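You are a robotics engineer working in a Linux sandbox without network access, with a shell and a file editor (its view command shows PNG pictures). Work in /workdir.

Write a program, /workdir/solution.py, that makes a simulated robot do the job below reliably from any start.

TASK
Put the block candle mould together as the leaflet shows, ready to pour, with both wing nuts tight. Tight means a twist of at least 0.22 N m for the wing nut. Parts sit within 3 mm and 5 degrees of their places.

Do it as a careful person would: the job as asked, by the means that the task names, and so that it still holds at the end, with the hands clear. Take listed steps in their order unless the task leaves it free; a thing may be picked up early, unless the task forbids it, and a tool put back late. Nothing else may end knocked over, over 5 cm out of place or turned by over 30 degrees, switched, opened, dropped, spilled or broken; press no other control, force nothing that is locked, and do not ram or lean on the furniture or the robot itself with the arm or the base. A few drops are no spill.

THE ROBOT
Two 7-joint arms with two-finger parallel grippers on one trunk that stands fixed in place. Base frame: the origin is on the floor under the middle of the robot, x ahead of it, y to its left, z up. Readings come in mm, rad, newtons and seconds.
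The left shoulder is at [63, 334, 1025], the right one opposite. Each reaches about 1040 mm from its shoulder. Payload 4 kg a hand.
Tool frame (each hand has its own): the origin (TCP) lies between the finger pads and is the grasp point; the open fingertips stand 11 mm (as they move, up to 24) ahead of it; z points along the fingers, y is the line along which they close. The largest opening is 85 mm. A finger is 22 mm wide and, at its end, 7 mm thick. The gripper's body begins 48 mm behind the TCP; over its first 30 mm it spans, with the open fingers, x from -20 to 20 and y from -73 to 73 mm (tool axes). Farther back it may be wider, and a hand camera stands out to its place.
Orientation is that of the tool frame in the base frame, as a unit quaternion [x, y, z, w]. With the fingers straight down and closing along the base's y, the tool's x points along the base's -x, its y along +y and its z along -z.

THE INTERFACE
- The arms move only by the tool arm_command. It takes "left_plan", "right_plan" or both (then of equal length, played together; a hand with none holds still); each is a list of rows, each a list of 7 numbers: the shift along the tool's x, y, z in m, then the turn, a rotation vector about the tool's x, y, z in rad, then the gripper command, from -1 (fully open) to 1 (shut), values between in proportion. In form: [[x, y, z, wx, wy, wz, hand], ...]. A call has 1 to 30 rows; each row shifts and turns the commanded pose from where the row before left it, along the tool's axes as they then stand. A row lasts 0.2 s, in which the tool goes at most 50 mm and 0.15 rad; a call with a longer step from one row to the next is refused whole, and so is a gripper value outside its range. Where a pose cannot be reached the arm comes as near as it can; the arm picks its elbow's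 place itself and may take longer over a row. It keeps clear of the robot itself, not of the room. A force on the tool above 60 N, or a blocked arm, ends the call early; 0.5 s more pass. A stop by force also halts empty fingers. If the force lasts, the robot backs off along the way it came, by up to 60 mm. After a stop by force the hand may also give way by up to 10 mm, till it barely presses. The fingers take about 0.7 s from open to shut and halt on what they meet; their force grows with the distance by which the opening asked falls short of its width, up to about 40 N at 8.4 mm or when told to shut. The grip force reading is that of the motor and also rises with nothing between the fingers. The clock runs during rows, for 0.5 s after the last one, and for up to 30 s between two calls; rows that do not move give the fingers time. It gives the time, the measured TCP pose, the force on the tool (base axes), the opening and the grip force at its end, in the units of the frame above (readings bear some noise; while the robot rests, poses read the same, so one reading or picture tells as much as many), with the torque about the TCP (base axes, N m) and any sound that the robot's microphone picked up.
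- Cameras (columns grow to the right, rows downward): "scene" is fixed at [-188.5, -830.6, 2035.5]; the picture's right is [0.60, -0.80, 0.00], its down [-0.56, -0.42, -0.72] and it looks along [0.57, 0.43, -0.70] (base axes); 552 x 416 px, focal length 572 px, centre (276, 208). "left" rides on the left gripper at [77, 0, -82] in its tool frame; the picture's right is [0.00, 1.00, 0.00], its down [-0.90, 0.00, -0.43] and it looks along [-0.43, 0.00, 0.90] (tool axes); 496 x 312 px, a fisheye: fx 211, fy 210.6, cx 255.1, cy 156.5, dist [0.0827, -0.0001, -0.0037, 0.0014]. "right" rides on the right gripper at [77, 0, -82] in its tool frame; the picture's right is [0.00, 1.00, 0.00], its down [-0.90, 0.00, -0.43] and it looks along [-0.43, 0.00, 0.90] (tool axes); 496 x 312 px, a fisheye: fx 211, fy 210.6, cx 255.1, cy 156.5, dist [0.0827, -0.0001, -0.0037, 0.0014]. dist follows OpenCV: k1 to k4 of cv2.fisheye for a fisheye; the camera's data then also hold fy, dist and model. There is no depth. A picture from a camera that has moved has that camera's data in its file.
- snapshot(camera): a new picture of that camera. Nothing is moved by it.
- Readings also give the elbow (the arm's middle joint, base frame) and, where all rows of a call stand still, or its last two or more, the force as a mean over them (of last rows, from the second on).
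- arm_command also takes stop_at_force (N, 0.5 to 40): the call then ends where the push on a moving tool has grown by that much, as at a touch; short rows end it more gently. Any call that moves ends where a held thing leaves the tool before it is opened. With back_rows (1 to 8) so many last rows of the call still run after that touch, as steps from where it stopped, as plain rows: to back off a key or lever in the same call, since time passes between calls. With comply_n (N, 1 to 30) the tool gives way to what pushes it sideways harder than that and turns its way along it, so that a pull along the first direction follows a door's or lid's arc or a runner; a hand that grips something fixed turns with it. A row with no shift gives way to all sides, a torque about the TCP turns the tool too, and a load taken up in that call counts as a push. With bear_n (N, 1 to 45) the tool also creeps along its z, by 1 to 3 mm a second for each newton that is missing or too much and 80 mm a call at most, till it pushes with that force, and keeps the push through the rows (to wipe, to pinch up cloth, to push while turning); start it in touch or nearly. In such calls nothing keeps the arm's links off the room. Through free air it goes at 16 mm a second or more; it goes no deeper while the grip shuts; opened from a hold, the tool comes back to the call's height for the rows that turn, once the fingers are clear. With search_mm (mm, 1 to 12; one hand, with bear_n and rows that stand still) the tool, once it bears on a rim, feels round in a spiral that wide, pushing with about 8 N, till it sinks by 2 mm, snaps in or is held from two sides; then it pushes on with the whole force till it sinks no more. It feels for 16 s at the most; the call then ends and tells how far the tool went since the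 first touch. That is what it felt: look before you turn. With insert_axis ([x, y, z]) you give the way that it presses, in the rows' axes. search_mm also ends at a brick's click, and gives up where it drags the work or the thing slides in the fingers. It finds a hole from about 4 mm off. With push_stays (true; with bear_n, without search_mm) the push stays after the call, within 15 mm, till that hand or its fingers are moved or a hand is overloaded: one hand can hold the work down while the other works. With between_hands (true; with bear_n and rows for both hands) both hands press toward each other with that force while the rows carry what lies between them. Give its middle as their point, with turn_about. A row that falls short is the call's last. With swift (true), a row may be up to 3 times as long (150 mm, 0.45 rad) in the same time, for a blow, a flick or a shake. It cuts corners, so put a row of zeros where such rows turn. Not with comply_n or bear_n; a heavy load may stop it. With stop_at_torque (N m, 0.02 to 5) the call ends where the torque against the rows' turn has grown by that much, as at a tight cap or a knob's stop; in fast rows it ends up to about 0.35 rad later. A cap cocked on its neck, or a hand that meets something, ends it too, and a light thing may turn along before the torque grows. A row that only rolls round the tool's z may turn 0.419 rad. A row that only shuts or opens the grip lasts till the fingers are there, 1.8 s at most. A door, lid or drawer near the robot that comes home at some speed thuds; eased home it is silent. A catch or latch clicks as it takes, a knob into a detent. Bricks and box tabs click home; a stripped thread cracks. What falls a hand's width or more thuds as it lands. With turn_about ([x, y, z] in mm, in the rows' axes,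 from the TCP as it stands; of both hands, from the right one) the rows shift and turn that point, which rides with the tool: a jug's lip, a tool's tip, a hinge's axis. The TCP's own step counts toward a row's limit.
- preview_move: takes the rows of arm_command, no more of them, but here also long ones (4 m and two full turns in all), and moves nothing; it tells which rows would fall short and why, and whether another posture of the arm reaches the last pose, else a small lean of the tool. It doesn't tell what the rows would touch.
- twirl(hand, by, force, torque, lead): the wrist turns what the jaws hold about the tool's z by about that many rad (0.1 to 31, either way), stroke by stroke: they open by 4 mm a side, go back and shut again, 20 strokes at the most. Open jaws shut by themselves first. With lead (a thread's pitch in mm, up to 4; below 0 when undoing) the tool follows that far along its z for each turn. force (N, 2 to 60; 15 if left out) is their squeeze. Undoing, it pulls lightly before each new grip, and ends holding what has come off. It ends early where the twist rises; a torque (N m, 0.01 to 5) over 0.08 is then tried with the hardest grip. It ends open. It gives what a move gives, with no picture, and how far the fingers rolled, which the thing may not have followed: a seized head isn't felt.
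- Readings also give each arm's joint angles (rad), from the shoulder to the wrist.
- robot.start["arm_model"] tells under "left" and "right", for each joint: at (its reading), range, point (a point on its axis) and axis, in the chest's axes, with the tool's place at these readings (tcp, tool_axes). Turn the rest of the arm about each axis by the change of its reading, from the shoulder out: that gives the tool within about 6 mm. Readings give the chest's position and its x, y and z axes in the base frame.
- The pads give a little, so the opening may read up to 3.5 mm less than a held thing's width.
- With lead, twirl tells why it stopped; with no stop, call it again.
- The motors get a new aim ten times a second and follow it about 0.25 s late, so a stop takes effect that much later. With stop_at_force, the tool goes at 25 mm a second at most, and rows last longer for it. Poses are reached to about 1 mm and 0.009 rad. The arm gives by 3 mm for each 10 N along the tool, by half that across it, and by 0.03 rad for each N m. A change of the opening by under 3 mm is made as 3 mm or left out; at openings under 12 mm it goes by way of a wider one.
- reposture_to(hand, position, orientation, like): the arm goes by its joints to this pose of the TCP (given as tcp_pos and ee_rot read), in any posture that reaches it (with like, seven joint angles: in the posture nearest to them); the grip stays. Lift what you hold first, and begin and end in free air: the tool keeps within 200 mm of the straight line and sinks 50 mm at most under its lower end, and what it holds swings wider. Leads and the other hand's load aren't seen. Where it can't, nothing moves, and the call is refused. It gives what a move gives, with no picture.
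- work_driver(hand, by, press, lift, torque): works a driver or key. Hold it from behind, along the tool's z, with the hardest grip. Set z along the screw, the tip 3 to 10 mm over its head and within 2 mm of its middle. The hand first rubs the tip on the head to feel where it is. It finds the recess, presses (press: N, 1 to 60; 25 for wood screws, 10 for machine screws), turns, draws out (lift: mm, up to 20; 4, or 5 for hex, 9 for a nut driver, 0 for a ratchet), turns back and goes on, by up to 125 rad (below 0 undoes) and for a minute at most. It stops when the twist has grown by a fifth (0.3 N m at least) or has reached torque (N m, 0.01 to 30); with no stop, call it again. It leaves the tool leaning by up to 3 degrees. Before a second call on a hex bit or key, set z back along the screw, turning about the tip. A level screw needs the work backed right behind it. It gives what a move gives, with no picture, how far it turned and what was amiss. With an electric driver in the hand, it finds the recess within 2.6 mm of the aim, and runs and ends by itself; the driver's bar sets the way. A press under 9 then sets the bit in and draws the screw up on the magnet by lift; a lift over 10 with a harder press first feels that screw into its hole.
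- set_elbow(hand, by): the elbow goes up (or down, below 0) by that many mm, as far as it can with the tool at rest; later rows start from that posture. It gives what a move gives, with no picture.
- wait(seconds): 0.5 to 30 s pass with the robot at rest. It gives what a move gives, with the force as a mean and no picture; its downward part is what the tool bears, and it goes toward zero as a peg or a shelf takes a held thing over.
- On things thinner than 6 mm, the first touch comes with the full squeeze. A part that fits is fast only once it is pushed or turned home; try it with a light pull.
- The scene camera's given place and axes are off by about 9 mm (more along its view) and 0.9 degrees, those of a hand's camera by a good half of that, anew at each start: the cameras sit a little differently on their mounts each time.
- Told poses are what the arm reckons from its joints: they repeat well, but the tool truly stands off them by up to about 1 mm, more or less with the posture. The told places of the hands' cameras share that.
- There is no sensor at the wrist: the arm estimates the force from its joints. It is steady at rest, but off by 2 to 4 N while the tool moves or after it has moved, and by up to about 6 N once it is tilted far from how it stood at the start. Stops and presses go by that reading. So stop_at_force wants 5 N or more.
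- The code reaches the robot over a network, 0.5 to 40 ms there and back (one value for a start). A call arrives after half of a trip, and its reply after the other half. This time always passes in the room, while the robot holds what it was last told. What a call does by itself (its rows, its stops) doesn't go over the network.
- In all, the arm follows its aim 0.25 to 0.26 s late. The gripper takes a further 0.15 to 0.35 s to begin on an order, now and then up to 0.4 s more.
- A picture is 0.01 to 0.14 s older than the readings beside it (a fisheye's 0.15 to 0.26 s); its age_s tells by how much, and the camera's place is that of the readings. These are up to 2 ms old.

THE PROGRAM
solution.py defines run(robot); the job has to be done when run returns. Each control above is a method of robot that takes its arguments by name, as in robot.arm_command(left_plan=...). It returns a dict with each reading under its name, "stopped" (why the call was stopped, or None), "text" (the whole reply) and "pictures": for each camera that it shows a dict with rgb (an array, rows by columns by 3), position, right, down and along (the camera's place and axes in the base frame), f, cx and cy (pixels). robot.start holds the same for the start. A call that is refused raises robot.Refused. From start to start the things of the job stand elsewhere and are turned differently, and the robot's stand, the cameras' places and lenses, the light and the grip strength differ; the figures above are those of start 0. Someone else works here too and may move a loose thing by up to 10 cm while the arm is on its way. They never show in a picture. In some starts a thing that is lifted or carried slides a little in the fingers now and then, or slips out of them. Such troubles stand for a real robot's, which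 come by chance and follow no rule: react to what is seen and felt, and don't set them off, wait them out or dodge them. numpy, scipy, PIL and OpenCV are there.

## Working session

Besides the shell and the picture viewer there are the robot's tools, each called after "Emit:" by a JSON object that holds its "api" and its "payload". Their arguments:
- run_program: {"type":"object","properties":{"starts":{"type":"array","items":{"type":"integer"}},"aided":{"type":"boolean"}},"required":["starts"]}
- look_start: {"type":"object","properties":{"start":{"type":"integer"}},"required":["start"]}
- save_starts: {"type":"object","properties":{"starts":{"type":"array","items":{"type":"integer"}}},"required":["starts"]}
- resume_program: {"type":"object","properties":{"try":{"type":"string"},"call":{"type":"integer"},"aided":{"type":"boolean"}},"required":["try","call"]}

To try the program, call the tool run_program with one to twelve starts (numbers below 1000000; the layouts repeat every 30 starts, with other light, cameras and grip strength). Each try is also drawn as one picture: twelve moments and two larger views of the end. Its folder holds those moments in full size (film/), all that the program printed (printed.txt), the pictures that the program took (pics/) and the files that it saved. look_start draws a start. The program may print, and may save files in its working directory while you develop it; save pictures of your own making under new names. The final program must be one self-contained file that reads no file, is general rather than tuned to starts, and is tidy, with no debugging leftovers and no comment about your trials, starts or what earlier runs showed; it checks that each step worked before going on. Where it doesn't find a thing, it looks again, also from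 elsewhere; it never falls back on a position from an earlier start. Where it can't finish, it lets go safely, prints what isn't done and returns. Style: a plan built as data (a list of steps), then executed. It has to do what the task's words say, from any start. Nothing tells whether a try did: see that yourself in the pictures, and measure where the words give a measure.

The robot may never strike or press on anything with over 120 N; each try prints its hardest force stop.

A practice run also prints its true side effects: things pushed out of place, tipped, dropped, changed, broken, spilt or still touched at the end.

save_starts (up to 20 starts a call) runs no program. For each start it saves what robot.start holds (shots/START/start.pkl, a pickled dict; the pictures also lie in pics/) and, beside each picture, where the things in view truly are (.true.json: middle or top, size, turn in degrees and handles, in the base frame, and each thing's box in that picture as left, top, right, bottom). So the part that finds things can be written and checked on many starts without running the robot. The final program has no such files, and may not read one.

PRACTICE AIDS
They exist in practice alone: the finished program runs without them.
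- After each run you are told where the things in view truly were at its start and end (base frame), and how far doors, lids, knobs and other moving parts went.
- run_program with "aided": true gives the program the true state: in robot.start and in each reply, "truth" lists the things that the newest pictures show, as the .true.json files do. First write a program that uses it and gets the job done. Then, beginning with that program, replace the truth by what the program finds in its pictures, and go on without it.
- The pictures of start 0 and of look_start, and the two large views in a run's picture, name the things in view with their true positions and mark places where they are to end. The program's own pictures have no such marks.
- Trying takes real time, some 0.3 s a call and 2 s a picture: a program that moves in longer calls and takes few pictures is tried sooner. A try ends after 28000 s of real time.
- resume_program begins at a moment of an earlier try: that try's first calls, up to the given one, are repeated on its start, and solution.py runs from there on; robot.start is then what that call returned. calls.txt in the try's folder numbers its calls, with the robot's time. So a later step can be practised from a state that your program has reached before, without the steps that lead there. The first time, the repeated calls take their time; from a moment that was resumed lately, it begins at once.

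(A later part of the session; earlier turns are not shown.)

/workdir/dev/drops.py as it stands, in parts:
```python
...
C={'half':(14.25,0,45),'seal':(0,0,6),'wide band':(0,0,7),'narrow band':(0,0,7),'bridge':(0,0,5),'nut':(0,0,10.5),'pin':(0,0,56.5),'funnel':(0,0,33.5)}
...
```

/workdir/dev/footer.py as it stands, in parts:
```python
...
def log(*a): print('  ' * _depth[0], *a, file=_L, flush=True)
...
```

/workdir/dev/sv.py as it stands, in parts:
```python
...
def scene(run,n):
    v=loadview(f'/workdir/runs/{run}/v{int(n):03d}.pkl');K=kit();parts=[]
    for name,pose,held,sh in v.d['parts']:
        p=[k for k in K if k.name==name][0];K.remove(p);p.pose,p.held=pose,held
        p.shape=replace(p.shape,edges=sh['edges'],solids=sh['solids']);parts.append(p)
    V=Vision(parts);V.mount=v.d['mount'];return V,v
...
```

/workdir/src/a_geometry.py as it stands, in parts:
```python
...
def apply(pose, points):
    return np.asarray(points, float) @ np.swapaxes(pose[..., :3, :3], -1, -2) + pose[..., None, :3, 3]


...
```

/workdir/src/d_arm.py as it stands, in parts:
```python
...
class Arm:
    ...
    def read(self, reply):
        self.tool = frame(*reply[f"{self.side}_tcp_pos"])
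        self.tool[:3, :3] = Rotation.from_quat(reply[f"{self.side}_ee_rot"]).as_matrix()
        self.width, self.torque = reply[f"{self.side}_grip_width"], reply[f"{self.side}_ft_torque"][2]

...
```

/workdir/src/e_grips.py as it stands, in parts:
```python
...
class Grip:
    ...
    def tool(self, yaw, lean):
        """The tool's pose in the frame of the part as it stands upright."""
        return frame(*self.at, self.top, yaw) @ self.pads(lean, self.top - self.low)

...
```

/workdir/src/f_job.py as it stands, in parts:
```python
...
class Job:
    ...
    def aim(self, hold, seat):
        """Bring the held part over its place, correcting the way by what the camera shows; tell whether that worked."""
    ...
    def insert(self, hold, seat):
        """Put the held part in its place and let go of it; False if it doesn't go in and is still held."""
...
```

View /workdir/view/a.png

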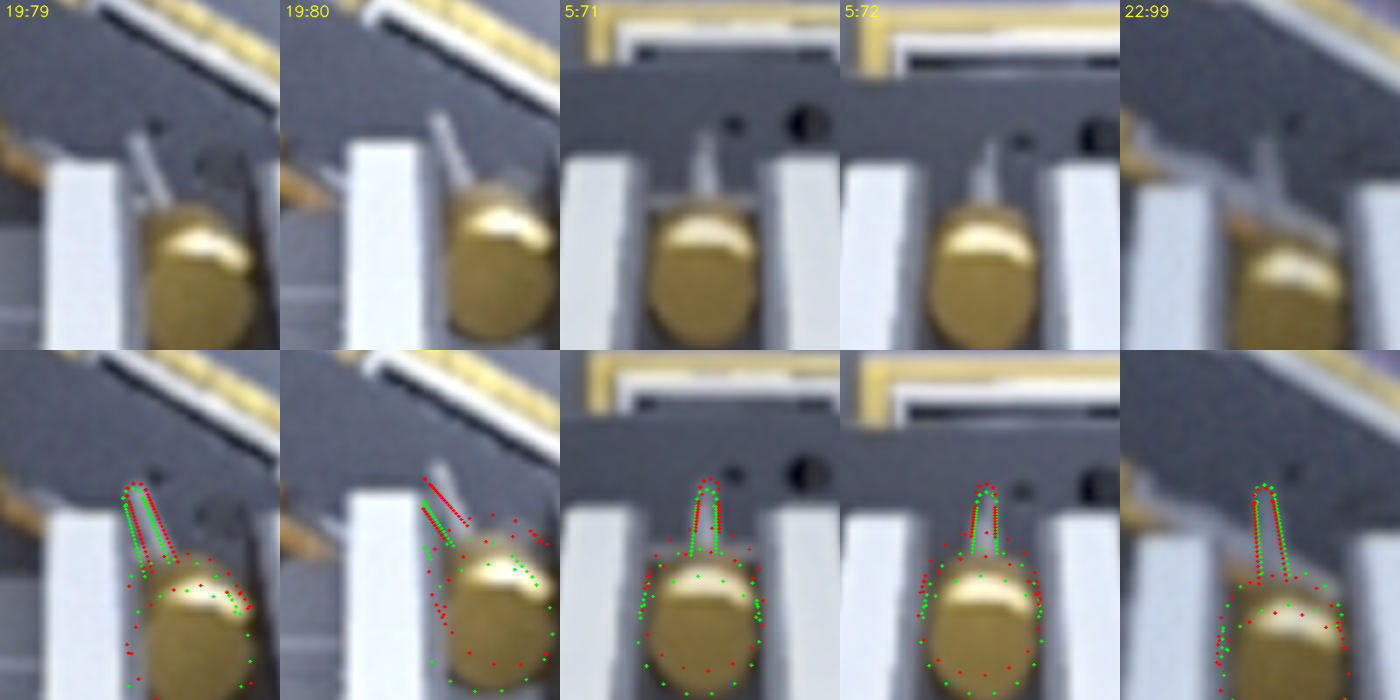

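```bash
cd /workdir && for s in 17 13 20; do grep "=== step\|view" runs/030_start$s/log.txt | awk '/===/{if(l)print s,l; s=$3; l=""} /view/{sub(/.*call [0-9]* /,""); l=$0} END{print s,l}' | sed 's/  */ /g'; echo; done; sed -n '/=== step 9/,$p' runs/030_start17/log.txt | grep "view\|>tight" | sed 's/  */ /g' | cut -c1-100
```

```text
1 [ 613.7 -216.6 1080. ] j [ 0.5 0.6 0.3 0.9 0.1 1.6 -1.4]
2 [ 518.9 -131.1 1070.1] j [ 0.5 0.5 -0.5 1.5 1. 1.5 -2. ]
3 [ 519.4 -131.1 1071.1] j [ 0.4 0.5 -0.7 1.5 1.1 1.6 -2.1]
4 [ 519.8 -130.7 1070.5] j [ 0.4 0.5 -0.7 1.5 1.1 1.6 -2.1]
5 [ 518. -132.1 1070.5] j [ 0.4 0.5 -0.7 1.5 1.1 1.6 -2.1]
6 [ 519.1 -131.8 1069.8] j [ 0.4 0.5 -0.7 1.5 1.1 1.6 -2.1]
8 [ 519. -131.7 1070.6] j [ 0.5 0.5 -0.6 1.5 1. 1.5 -2. ]
9 [ 520. -83.5 1071.4] j [ 0.8 0.5 -0.1 1.5 0.9 1.4 -1.9]
10 [ 519.5 -179.5 1071.9] j [-1.8 -1.4 -0.8 1.6 -1.1 1.6 -0.3]
11 [ 519. -131.4 1069.6] j [-1.8 -1.4 -0.8 1.5 -1.1 1.6 -0.4]
12 [ 710.2 -504.4 1036.7] j [-3. -1. -1.6 1. -1.4 1.6 0.8]

1 [ 693.7 -225.7 1081.3] j [ 0.3 0.9 0.3 0.3 -0. 1.9 -1.4]
2 [ 615.7 -137. 1070.7] j [ 1.3 0.8 1.2 1.3 -0. 1.1 -1.2]
3 [ 615.8 -137.2 1070.6] j [ 1.3 0.8 1.1 1.3 0. 1.1 -1.2]
4 [ 615.3 -137.4 1070.7] j [ 1.2 0.7 0.9 1.3 0.2 1.1 -1.3]
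5 [ 614.7 -138.5 1071.1] j [ 1.2 0.7 0.9 1.3 0.2 1.1 -1.4]
6 [ 613.7 -137.4 1072.1] j [ 1.2 0.7 0.9 1.3 0.2 1.1 -1.4]
7 [ 609.2 -329.1 1144.2] j [ 0.1 0.4 0.5 1.1 -0.6 1.5 1.3]
8 [ 589. -138.4 1071.2] j [ 1.3 0.7 1.2 1.4 0.1 1.1 -1.2]
9 [ 602. -188. 1070.8] j [ 1. 0.6 0.6 1.4 0.5 1.2 -1.6]
10 [ 575.5 -89.9 1071.3] j [ 1.1 0.6 0.5 1.3 0.5 1.2 -1.6]
11 [ 588.9 -137.6 1071.1] j [ 0.9 0.5 0.2 1.3 0.7 1.3 -1.7]
12 [ 591.9 -149.4 1104.2] j [ 0.8 0.5 0.1 1.3 0.7 1.4 -1.7]

1 [ 623.4 -216.9 1080.1] j [ 0.5 0.6 0.3 0.9 0.1 1.6 -1.4]
2 [ 529.1 -135.3 1069.8] j [ 0.6 0.5 -0.4 1.5 1. 1.5 -2. ]
3 [ 530.4 -135.1 1071.4] j [ 0.4 0.5 -0.6 1.5 1. 1.5 -2. ]
4 [ 530.6 -135. 1070.2] j [ 0.4 0.5 -0.7 1.5 1.1 1.5 -2. ]
5 [ 529.6 -135.2 1070.8] j [ 0.5 0.5 -0.6 1.5 1. 1.5 -2. ]
6 [ 528.4 -134.3 1071.2] j [ 0.4 0.5 -0.6 1.5 1. 1.5 -2. ]
8 [ 530. -134.5 1070.7] j [ 0.5 0.5 -0.5 1.5 1. 1.5 -2. ]
9 [ 507.5 -88.3 1071.8] j [ 0.7 0.5 -0.4 1.5 1. 1.5 -2. ]
10 [ 551.6 -182. 1070.7] j [ 0.5 0.5 -0.3 1.5 0.9 1.4 -2. ]
11 [ 530.2 -134.6 1069.5] j [ 0.4 0.5 -0.7 1.5 1.1 1.6 -2.1]
12 [ 533.7 -145.9 1104.2] j [ 0.3 0.5 -0.8 1.4 1.1 1.6 -2. ]

 view 55 call 341 [ 639.4 -492.2 1071.5] j [-0.1 0.7 -0.4 1. 0.8 1.6 -1.7]
 view 56 call 346 [ 641.2 -490.5 963.9] j [-0.1 0.8 -0.4 1.2 0.9 1.4 -1.9]
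 view 57 call 353 [ 613.3 -166.1 1082.2] j [-0.5 0.4 -1.1 1.6 0.7 0.8 -0.4]
 view 58 call 357 [ 613.4 -167.9 1070.6] j [-0.5 0.4 -1.1 1.6 0.7 0.7 -0.4]
 view 59 call 371 [ 579.2 -289.1 1070.8] j [-1. 1.1 -1.7 1.5 0.6 1.2 0.8]
 view 60 call 374 [ 519. -83.7 1070.6] j [ 0.6 0.5 -0.5 1.5 1. 1.5 -2. ]
 >tighten nut w14 at(0, 0) lean35 c2.5 [call 374 t542.7]
 view 61 call 469 [ 580.4 -287.8 1071. ] j [-0.9 0.7 -1.1 1.4 -0.2 1.1 1.4]
 view 62 call 472 [ 520. -83.5 1071.4] j [ 0.8 0.5 -0.1 1.5 0.9 1.4 -1.9]
 view 63 call 476 [ 649.6 -416.9 1071.2] j [-0.9 0.9 -1.2 1. 0.3 1.4 1.1]
 view 64 call 481 [ 649.1 -418.9 963.8] j [-0.9 1. -1.2 1.2 0.4 1.1 1.1]
 view 65 call 487 [ 595.1 -280.8 1082.9] j [-0.6 0.2 -0.8 1.7 0.2 0.6 -0.1]
 view 66 call 491 [ 594.7 -280.2 1070.8] j [-0.6 0.2 -0.8 1.8 0.3 0.6 -0.2]
 view 67 call 505 [ 539.2 -392.1 1070.6] j [-1.3 0.9 -1.5 1.6 0.2 1.1 1.1]
 view 68 call 508 [ 518.6 -179.5 1071.3] j [-2. -0.5 -2.5 1.6 0.6 1.2 -1.7]
 >tighten nut w14 at(0, 0) lean35 c5.4 [call 508 t768.0]
 view 69 call 604 [ 539.3 -391.8 1071.1] j [-3.1 -0.7 -1.9 1.6 -1.2 1.9 2.2]
 view 70 call 607 [ 519.5 -179.5 1071.9] j [-1.8 -1.4 -0.8 1.6 -1.1 1.6 -0.3]
 view 71 call 611 [ 720.9 -415.5 1070.8] j [-2.8 -1. -1.4 1.1 -1.4 1.6 0.8]
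 view 72 call 616 [ 719.7 -416.6 1066.7] j [-2.8 -1. -1.5 1.1 -1.4 1.6 0.8]
 view 73 call 623 [ 603.4 -219.3 1180.8] j [-2.3 -0.8 -1.3 1.2 -1.2 1.8 0.9]
 view 74 call 627 [ 602.3 -218.9 1157.1] j [-2.3 -0.8 -1.3 1.2 -1.2 1.7 0.9]
 view 75 call 643 [ 558.9 -340.1 1071. ] j [-3. -0.6 -2. 1.5 -1.2 1.8 2.2]
 view 76 call 646 [ 519. -131.4 1069.6] j [-1.8 -1.4 -0.8 1.5 -1.1 1.6 -0.4]
 view 77 call 650 [ 709.6 -504.8 1068.4] j [-3. -1. -1.6 0.9 -1.4 1.7 0.8]
 view 78 call 655 [ 710.2 -504.4 1036.7] j [-3. -1. -1.6 1. -1.4 1.6 0.8]
```

```bash
cd /workdir && cat > dev/t24.py <<'E'
"""true slide of held parts against the pose at the lift"""
import sys,time,re;sys.path.insert(0,'/workdir/dev')
from drops import *
for f in sorted(glob.glob(f'runs/{sys.argv[1]}_*/log.txt')):
    run=f.split('/')[1];L=open(f).read();o=[]
    for m in re.finditer(r'>insert (\D+?) w.*?\n.*>aim.*\n\s*view (\d+)',L):
        name,n=m[1],int(m[2]);V,v=scene(run,n);p=[p for p in V.parts if p.held][0];w=v.tool@p.pose;c=apply(w,[C[name]])[0]
        T=[t for t in v.truth if name.split()[0] in t['name'] and 'yaw' in t]
        if not T: continue
        t=min(T,key=lambda t:np.linalg.norm(t['centre']-c));e=t['centre']-c
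        o.append('%s %.0f%s'%(name[:2],-e[2],'/t%d'%t['tilt'] if t['tilt']>1 else ''))
    print(run[:3],run[9:],' '.join(o),'| slips',re.findall(r'SLIP (\w+).*moved (\[.*\])',L))
E
python3 dev/t24.py '0[23][0459]' | sed 's/  */ /g; s/\. / /g'
```

```text
020 4 | slips []
024 0 se 1 ha -0 ha 0 wi -0 na 0 br 0 nu -1 nu -1 pi -1 | slips []
024 13 se 0 ha -0 ha -0 wi 1 na -0 br 0 nu -1 nu -0 pi -0 | slips []
024 2 se 1 | slips []
024 22 se 1 ha 0 ha -0 wi 2/t4 na -1 br 0 nu 0 nu 0 pi -0 | slips []
024 4 se 1 ha 1 ha -0 wi 3/t3 na 0 br 0 nu 0 | slips []
024 7 se -0 ha -0 ha -0 wi 0 na -0 br 0 nu -0 nu -0 pi 0 | slips []
025 1 se -0 ha 1 ha -0 wi -0 na -0 br 0 nu -0 nu 0 pi 1 fu -0 | slips []
025 10 se 1 ha -1 ha -1 wi 0 na -0 br 0 nu -0 nu -0 pi -0 fu 0 | slips [('half', '[-1 -0 89.]'), ('half', '[-1 1 58.]')]
025 14 se 0 ha -0 ha 0 wi 0 na 0 br -0 nu -0 nu -0 pi -0 fu -0 | slips []
025 18 se -0 ha -0 ha -0 wi 1 na 0 br -0 nu 2/t4 | slips [('nut', '[ -1 1 129.]')]
025 2 se -0 ha -0 ha 1 wi 1 na 1 br 0 | slips []
025 3 se 1 ha -1 ha 1 wi -0 na 0 br -0 nu -1 nu -1 pi -0 fu -0 | slips []
025 5 se -1 ha 1 ha 1 wi -0 na -0 br -1 | slips [('bridge', '[ 11 217 102.]')]
025 6 se -0 ha 4 ha -0 wi 1 na -0 br 0 nu -0 nu 0 pi -0 fu 1 fu 1 | slips [('seal', '[ -0 -2 100.]')]
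025 8 se -0 ha -1 | slips [('half', '[ -13 -292 66.]')]
025 9 se 1 ha 0 ha 2 | slips []
029 13 se 0 ha 0 ha -0 wi 0 na -1 br -1 nu -0 nu -0 pi -0 | slips []
029 2 se 1 ha 0 ha 1 wi 1 na 0 br -1 nu 1 nu 1 pi -0 fu -0 | slips []
029 22 se -0 | slips []
029 23 se 0 ha 6/t2 ha -1 wi 2/t3 na -0 br 0 nu -1 nu 0/t2 pi 0 fu -0 | slips [('seal', '[-5 -2 70.]'), ('half', '[ -17 -260 30.]')]
029 27 se -0 ha -0 ha 0 wi 0 na 0 br 0 nu -0 nu -1 pi -0 fu 1 | slips []
029 28 se -0 ha -0 ha 0 wi 0 na 1 br -0 nu 0 nu 0 pi 0 fu 1 | slips []
029 29 se 4 | slips []
029 5 se -1 ha -0 ha -0 wi -1 na -0 br -0 nu -1 nu -0 pi -0/t2 | slips [('nut', '[ 0 0 58.]')]
029 8 se 0 ha 5 ha -0 wi -1 na 0 br 2 nu 0 nu -0 pi 1 fu 0 | slips []
029 9 se 0 ha 0 ha 0 wi -0 na 0 br -0 nu -0 nu -0 pi 0 | slips []
030 11 se 0 ha 3 ha 0 wi 0 na 2/t4 | slips [('bridge', '[ 1 0 97.]')]
030 12 se -0 ha 0 | slips []
030 13 se 0 ha 0 ha 0 wi 0 na 0 br 0 nu -0 nu -1 pi 0 fu 0 | slips []
030 15 se -0 ha -1 ha -0 wi -0 na -1 br -0 nu 0 nu 0 pi 0 fu -1 | slips []
030 16 se -0 ha -0 ha -0 wi -0 na 0 br -1 nu 0 nu 0 pi -0 fu -0 | slips []
030 17 se 0 ha -1 ha 0 wi -0 na -0 br -0 nu 0 nu 0 pi -0 | slips []
030 19 se -0 ha 0 ha 0 wi 0 na 1 br -0 nu -0 nu 0 pi -0 | slips [('pin', '[-0 -0 52.]')]
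030 20 se 0 ha 0 ha 0 wi 0 na -0 br 2 nu 0 nu -0 pi 0 fu -0 | slips []
030 22 se -0 ha 0 ha -0 wi 3/t4 na -0 br -0 nu 0 nu -0 pi -0 fu 0 | slips [('nut', '[ -0 1 146.]'), ('nut', '[-1 0 78.]')]
030 29 se 0 ha 3 ha 8/t4 | slips []
030 5 se -0 ha -0 ha -0 wi 1/t3 na -0 br 0 nu -1 nu -0/t2 pi 0 fu -0 | slips []
030 9 se -0 | slips [('half', '[-1 -0 51.]')]
```

```bash
cd /workdir && ls && wc src/*.py dev/*.py && cat src/a_geometry.py src/b_shapes.py
```

```text
__pycache__
build.sh
dev
lg.sh
lg2.sh
log.txt
pics
runs
shots
solution.py
src
start0
view
   119    538   3901 src/a_geometry.py
   219   1494  10555 src/b_shapes.py
   442   3115  25111 src/c_vision.py
   142    747   6455 src/d_arm.py
   154   1158   8136 src/e_grips.py
   521   2848  25184 src/f_job.py
    31    133   1865 dev/drops.py
    15     25    537 dev/e1.py
    16     63    753 dev/e10.py
    14     57    732 dev/e11.py
    14     26    989 dev/e12.py
    18     32   1369 dev/e13.py
    18     58   1268 dev/e14.py
    30     52   1844 dev/e2.py
    34     50   2091 dev/e3.py
    17     37    894 dev/e4.py
    15     21    989 dev/e5.py
    26     47   2012 dev/e6.py
    26     43   2041 dev/e7.py
    11     19    607 dev/e8.py
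    12     28    554 dev/e9.py
    13     34    378 dev/ed.py
     8     37    459 dev/embed.py
   100    272   6133 dev/fit0.py
   121    859   7219 dev/footer.py
    15     61   1043 dev/kin.py
   101    299   5712 dev/lib0.py
    47    191   3019 dev/m1.py
    47    222   3426 dev/m2.py
    11     41    537 dev/m3.py
    11     33    587 dev/meas.py
    43    137   2452 dev/off.py
    14     36    773 dev/plot.py
     8     18    389 dev/show.py
    11     27    522 dev/summ.py
    15     47    558 dev/summ2.py
    24    120   1468 dev/sv.py
    19     62   1126 dev/t1.py
    10     34    677 dev/t10.py
    17     65   1058 dev/t11.py
     8     26    345 dev/t12.py
    31    164   1829 dev/t13.py
    35    123   2203 dev/t14.py
    18     96   1135 dev/t15.py
    77    237   5460 dev/t16.py
    29    122   1828 dev/t17.py
    11     37    590 dev/t18.py
    10     30    498 dev/t19.py
    22     85   1491 dev/t2.py
    14     65    844 dev/t20.py
     9     28    554 dev/t21.py
    17     98   1189 dev/t22.py
    33    147   2018 dev/t23.py
    12     66    801 dev/t24.py
    24     98   1703 dev/t3.py
    26    126   2013 dev/t4.py
    33    142   2073 dev/t5.py
    11     48    585 dev/t6.py
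    15     68    943 dev/t7.py
    12     30    688 dev/t8.py
    24    101   1672 dev/t9.py
    20     64   1122 dev/vis.py
    19    153   1248 dev/x1.py
    12     77    641 dev/x2.py
    37    305   2438 dev/x3.py
    28    244   2071 dev/x4.py
  3116  15966 173405 total
"""Put the block candle mould together with the right arm and its hand camera.

Lengths are in mm, angles in degrees, and poses are 4 x 4 matrices.  Every part is
described by a model of its edges and solids.  The models are fitted to the pictures,
both where the parts stand and while they are held, and they also decide which grip
has room.  PLAN, at the end of the file, lists the steps in the leaflet's order.
"""
from contextlib import suppress
from dataclasses import dataclass, replace
from itertools import product
from typing import Callable, Optional

import cv2
import numpy as np
from scipy.spatial.transform import Rotation

TABLE = 900.0


class Trouble(Exception):
    """A step can't be finished."""


class Slipped(Trouble):
    """The part is no longer in the fingers."""


class Blocked(Trouble):
    """A move didn't get through."""


# ---------------------------------------------------------------------- geometry

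def frame(x=0.0, y=0.0, z=0.0, yaw=0.0):
    return twist([x, y, z, 0, 0, yaw])


def twist(six):
    """Pose from a shift and a rotation vector; also takes a list of these."""
    six = np.asarray(six, float)
    pose = np.zeros(six.shape[:-1] + (4, 4))
    pose[..., :3, :3] = Rotation.from_rotvec(six[..., 3:], degrees=True).as_matrix()
    pose[..., :3, 3] = six[..., :3]
    pose[..., 3, 3] = 1
    return pose


def difference(start, end):
    """Shift and rotation vector that lead from one pose to another, in the first one's axes."""
    step = np.linalg.inv(start) @ end
    return np.r_[step[:3, 3], Rotation.from_matrix(step[:3, :3]).as_rotvec(degrees=True)]


def apply(pose, points):
    return np.asarray(points, float) @ np.swapaxes(pose[..., :3, :3], -1, -2) + pose[..., None, :3, 3]


def offset(one, other):
    return np.linalg.norm((one - other)[:3, 3])


def raised(pose, height):
    return frame(z=height) @ pose


def heading(pose):
    return np.degrees(np.arctan2(pose[1, 0], pose[0, 0]))


def tilt(pose):
    return np.degrees(np.arccos(np.clip(pose[2, 2], -1, 1)))


def straightened(pose, point):
    """The pose turned upright about one of its own points."""
    lean = np.cross(pose[:3, 2], (0, 0, 1))
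    turn = twist([0, 0, 0, *tilt(pose) * lean / (np.linalg.norm(lean) + 1e-12)])
    centre = frame(*apply(pose, [point])[0])
    return centre @ turn @ np.linalg.inv(centre) @ pose


def wrapped(angle, period=360):
    return (angle + period / 2) % period - period / 2


def pointing(yaw, lean):
    """Tool with its fingers down, leaning towards the direction yaw, its camera on that side."""
    return frame(yaw=yaw) @ twist([0, 0, 0, 0, -lean, 0]) @ np.diag([1.0, -1.0, -1.0, 1.0])


def box(x0, x1, y0, y1, z0, z1):
    return np.sort(np.array([[x0, y0, z0], [x1, y1, z1]], float), axis=0)


def skin(boxes, spacing):
    """Points on the faces of some boxes."""
    points = []
    for low, high in boxes:
        axes = [np.linspace(a, b, int(np.ceil((b - a) / spacing)) + 1) for a, b in zip(low, high)]
        grid = np.stack(np.meshgrid(*axes), -1).reshape(-1, 3)
        points.append(grid[((grid == low) | (grid == high)).any(1)])
    return np.vstack(points)


def distance(points, boxes, limit=20):
    """Least distance between any of the points and any of the boxes, up to a limit."""
    points = points[((points > boxes.min((0, 1)) - limit) & (points < boxes.max((0, 1)) + limit)).all(1)]
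    outside = np.maximum(boxes[:, :1] - points, points - boxes[:, 1:]).clip(0)
    return np.sqrt((outside ** 2).sum(2).min(initial=limit ** 2))


def screened(points, eye, boxes):
    """Which of the points are hidden from the eye by the boxes."""
    ray = eye - points
    ray[np.abs(ray) < 1e-9] = 1e-9
    a, b = (boxes[:, :1] + 0.15 - points) / ray, (boxes[:, 1:] - 0.15 - points) / ray
    enter, leave = np.minimum(a, b).max(2), np.maximum(a, b).min(2)
    return ((leave > enter.clip(0)) & (enter < 1)).any(0)


# ------------------------------------------------------------------------ shapes
# An edge is a set of rows (x, y, z, and the edge's direction there).  A shape's origin
# is at its foot, and its x runs along the line of the two rods when it is in place.

ROD = 58.0       # from the middle of the base to each rod
POUR = 13.3      # from the middle of the bridge to the hole for the funnel
ROUND = 1        # the period of a round shape


def line(*corners, spacing=3.0):
    rows = []
    for a, b in zip(np.array(corners[:-1], float), np.array(corners[1:], float)):
        length = np.linalg.norm(b - a)
        count = int(np.clip(round(length / spacing), 1, 24))
        along = 0.06 + 0.88 * (np.arange(count)[:, None] + 0.5) / count
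        rows.append(np.hstack([a + (b - a) * along, np.tile((b - a) / length, (count, 1))]))
    return np.vstack(rows)


def oblong(x, y, z, spacing=3.0):
    return line((x, y, z), (-x, y, z), (-x, -y, z), (x, -y, z), (x, y, z), spacing=spacing)


def bracket(x, y, z):
    return line((0, y, z), (x, y, z), (x, -y, z), (0, -y, z))


def circle(x, radius, z):
    angle = np.linspace(0, 2 * np.pi, int(np.clip(3 * radius, 8, 40)), endpoint=False)
    cos, sin, zero = np.cos(angle), np.sin(angle), 0 * angle
    return np.stack([x + radius * cos, radius * sin, z + zero, -sin, cos, zero], 1)


def walls(x, y, wall, z0, z1, x0=None):
    """The four walls of a ring, or the three of a half that begins at x0."""
    start = -x if x0 is None else x0
    ends = [box(k * x, k * (x - wall), -y, y, z0, z1) for k in ((1, -1) if x0 is None else (1,))]
    return ends + [box(start, x, k * y, k * (y - wall), z0, z1) for k in (1, -1)]


def column(x, radius, z0, z1):
    wide, narrow = 0.92 * radius, 0.39 * radius
    return [box(x - wide, x + wide, -narrow, narrow, z0, z1), box(x - narrow, x + narrow, -wide, wide, z0, z1),
            box(x - 0.7 * radius, x + 0.7 * radius, -0.7 * radius, 0.7 * radius, z0, z1)]


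def red(r, g, b):
    return (r - np.maximum(g, b)) / (r + 25)


def blue(r, g, b):
    return (b - r) / (b + 25)


def yellow(r, g, b):
    return (np.minimum(r, g) - b - 0.7 * np.abs(r - g)) / (g + 25)


def purple(r, g, b):
    return (np.minimum(r, b) - g) / (b + 25)


def wood(r, g, b):
    return (r - b / 2) / 255


def pale(r, g, b):
    return np.sqrt(np.minimum(np.minimum(r, g), b) / 255)


def dark(r, g, b):
    return 1 - r / 255


@dataclass
class Shape:
    edges: list              # sharp edges
    solids: list             # boxes that fill it
    paint: Callable          # how strongly a pixel has its colour
    inside: list             # points that show this colour from above ...
    outside: list            # ... and points beside them that don't
    contrast: float          # least difference in paint between the two
    period: float = 180      # it looks the same after this turn
    posts: tuple = ()        # upright cones (x, foot, its radius, top, its radius) that show an outline
    cell: float = 1.5        # step of the search for it
    coloured: Optional[int] = None      # how many of the solids have its colour, if not all

    def __post_init__(self):
        self.edges, self.inside, self.outside = (np.vstack(rows) for rows in (self.edges, self.inside, self.outside))
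        self.solids = np.array(self.solids)
        self.middle = (self.solids.min((0, 1)) + self.solids.max((0, 1))) / 2

    def filling(self, count, chance):
        """Points all through the coloured solids."""
        low, high = self.solids[:self.coloured].transpose(1, 0, 2)
        chosen = chance.choice(len(low), count, p=(high - low).prod(1) / (high - low).prod(1).sum())
        return chance.uniform(low[chosen], high[chosen])

    def shift(self, one, other):
        """The farthest that any of it moves between two poses."""
        return np.linalg.norm(apply(one - other, self.edges[:, :3]), axis=1).max()

    def outline(self, eye):
        """The sharp edges, and the sides of the posts as they are seen from the eye."""
        rows = [self.edges]
        for x, foot, lower, top, upper in self.posts:
            touch = (lower + (upper - lower) * (eye[2] - foot) / (top - foot)) / np.hypot(eye[1], eye[0] - x)
            for sign in (1, -1) * int(abs(touch) < 1):
                angle = np.arctan2(eye[1], eye[0] - x) + sign * np.arccos(touch)
                ends = [(x + r * np.cos(angle), r * np.sin(angle), z) for z, r in ((foot, lower), (top, upper))]
                rows.append(line(*ends, spacing=4))
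        return np.vstack(rows)

    def joined(self, other, pose, landmark):
        """This shape with another fixed on it; a landmark is the colour pattern by which both are found."""
        corners = apply(pose, [list(product(*solid.T)) for solid in other.solids])
        edges = np.hstack([apply(pose, other.edges[:, :3]), other.edges[:, 3:] @ pose[:3, :3].T])
        both = replace(self, edges=[self.edges, edges],
                       solids=[*self.solids, *np.stack([corners.min(1), corners.max(1)], 1)])
        if landmark:
            both.paint, both.contrast = other.paint, other.contrast / 2
            both.inside, both.outside = apply(pose, other.inside[:, :3]), apply(pose, other.outside[:, :3])
        return both


def base_shape():
    rods = (-ROD, ROD)
    return Shape(
        edges=[oblong(85, 55, 15.5, 7), oblong(18.2, 13.2, 32), oblong(19.7, 14.7, 29.6), oblong(19.7, 14.7, 16),
               oblong(4.75, 4.75, 32), *(circle(x, 6, 110) for x in rods)],
        solids=[box(-85, 85, -55, 55, 0, 15.5), box(-19.7, 19.7, -14.7, 14.7, 0, 29.6),
                box(-18.2, 18.2, -13.2, 13.2, 0, 32),
                *(b for x in rods for b in column(x, 6, 0, 110) + column(x, 3, 110, 133))],
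        posts=[p for x in rods for p in ((x, 16, 6, 110, 6), (x, 110, 3, 132, 3))],
        paint=pale, contrast=0.15,
        inside=[oblong(16, 11, 32, 6), *(circle(x, 1.5, 132) for x in rods)],
        outside=[oblong(25, 20, 32, 8), *(circle(x, 9, 132)[::3] for x in rods)])


def seal_shape():
    return Shape(edges=[oblong(32, 27, 0), oblong(32, 27, 11.6), oblong(29.2, 24.2, 11.6),
                        oblong(20.5, 15.5, 0), oblong(20.5, 15.5, 4)],
                 solids=walls(32, 27, 2.8, 0, 11.6) + walls(32, 27, 11.5, 0, 4), paint=red, contrast=0.15,
                 inside=[oblong(29, 24, 8, 6), oblong(24, 19, 8, 8)],
                 outside=[oblong(37, 32, 8, 7), oblong(15, 10, 8, 6)])


def half_shape():
    edges, solids, foot = [bracket(20.2, 15.2, 0), bracket(20.2, 15.2, 90)], [], 0
    for x, y, top in ((28.5, 23.5, 27.2), (26, 21, 61), (23, 18, 89.5)):
        edges += [bracket(x, y, foot), bracket(x, y, top)]
        edges += [line((a, k * b, foot), (a, k * b, top), spacing=6)
                  for a, b in ((x, y), (0, y), (0, 15.2)) for k in (1, -1)]
        solids += walls(x, y, y - 15.2, 0, top, x0=0)
        foot = top + 0.9
    return Shape(edges, solids, paint=pale, contrast=0.1, period=360, cell=1.0,
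                 inside=[bracket(21.6, 16.6, 90)], outside=[bracket(17.6, 12.6, 90), bracket(25.6, 20.6, 90)[::2]])


def band_shape(x, y, paint):
    return Shape(edges=[oblong(x - k, y - k, z) for k in (0, 4) for z in (0, 14)], solids=walls(x, y, 4, 0, 14),
                 paint=paint, contrast=0.12, inside=[oblong(x - 2, y - 2, 13, 5)],
                 outside=[oblong(x + 6, y + 6, 13, 8), oblong(x - 11, y - 11, 13, 8)])


def bridge_shape():
    return Shape(
        edges=[oblong(72, 12, 10, 4), oblong(72, 12, 0, 6), circle(-ROD, 3.6, 10), circle(ROD, 3.6, 10),
               circle(0, 1.85, 10), circle(POUR, 4.5, 10)],
        solids=[box(-72, 72, -12, 12, 0, 10)], paint=dark, contrast=0.15, period=360,
        inside=[oblong(68, 8, 10, 8)], outside=[oblong(78, 18, 10, 8)])


def nut_shape():
    wing = ((5.5, 10), (13, 21), (16, 21), (18, 18), (17.5, 13), (7, 3))
    return Shape(
        edges=[circle(0, 6.8, 10), circle(0, 3, 10), circle(0, 7, 0),
               *(line(*((k * x, y, z) for x, z in wing)) for k in (1, -1) for y in (1.5, -1.5))],
        solids=column(0, 7, 0, 10) + [box(k * a, k * b, -1.5, 1.5, z0, z1) for k in (1, -1)
                                      for a, b, z0, z1 in ((7, 10, 6, 12), (10, 13, 9, 16.5), (13, 16.5, 12.5, 20.5))],
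        posts=[(0, 0, 7, 10, 7)], paint=yellow, contrast=0.04, cell=1.0,
        inside=[circle(0, 5.5, 9), *(line((k * 8, 0, 10), (k * 17, 0, 18), spacing=1.5) for k in (1, -1))],
        outside=[circle(0, 12, 9)[np.abs(circle(0, 12, 9)[:, 1]) > 6]])


def pin_shape():
    return Shape(edges=[circle(0, 5.3, 112.5), circle(0, 5.5, 97), circle(0, 1.5, 0), circle(0, 1.6, 0)],
                 solids=column(0, 5.5, 97, 112.5) + column(0, 1.4, 0.5, 97),
                 posts=[(0, 97, 5.5, 112, 5.5), (0, 0, 1.5, 97, 1.5)],
                 paint=yellow, contrast=0.08, period=ROUND, cell=1.0, coloured=3,
                 inside=[circle(0, 3.5, 110), circle(0, 3.5, 102)], outside=[circle(0, 12, 106)])


def funnel_shape():
    return Shape(edges=[circle(0, 22, 67), circle(0, 22, 57), circle(0, 6, 15), circle(0, 4, 0)],
                 solids=column(0, 22, 57, 67) + column(0, 13, 46, 57) + column(0, 4, 0, 46),
                 posts=[(0, 0, 4, 35, 4), (0, 35, 4, 57, 22), (0, 57, 22, 67, 22)],
                 paint=purple, contrast=0.1, period=ROUND,
                 inside=[circle(0, 19, 66), circle(0, 10, 66)], outside=[circle(0, 26, 66)])


def leaflet_shape():
    def across(x, z):
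        return x, 0.51 * z, z
    return Shape(edges=[line(across(-210, 130), across(-210, 2), across(210, 2), across(210, 130), spacing=10)],
                 solids=[box(-210, 210, 0.51 * z + 5, 190, z, z + 10) for z in range(0, 270, 10)],
                 paint=pale, contrast=0.1, period=360, cell=3.0,
                 inside=[line(across(-204, 60), across(-204, 8), across(204, 8), across(204, 60), spacing=25)],
                 outside=[line((-220, 30, 60), (-220, -10, 8), (220, -10, 8), (220, 30, 60), spacing=25)])


def rack_shape():
    return Shape(edges=[oblong(100, 100, 8, 10), oblong(95, 20, 44, 10) + (0, 70, 0, 0, 0, 0)],
                 solids=[box(-100, 100, -100, 100, 0, 7.5), box(-95, 95, 50, 90, 0, 43.5),
                         *(box(x - 3, x + 3, -90, -50, 0, 15.5) for x in (-40, 40))],
                 paint=wood, contrast=0.15, period=360, cell=3.0,
                 inside=[line((94, 40, 8), (94, -94, 8), (-94, -94, 8), (-94, 40, 8), spacing=20)],
                 outside=[line((107, 40, 8), (107, -107, 8), (-107, -107, 8), (-107, 40, 8), spacing=20)])
```

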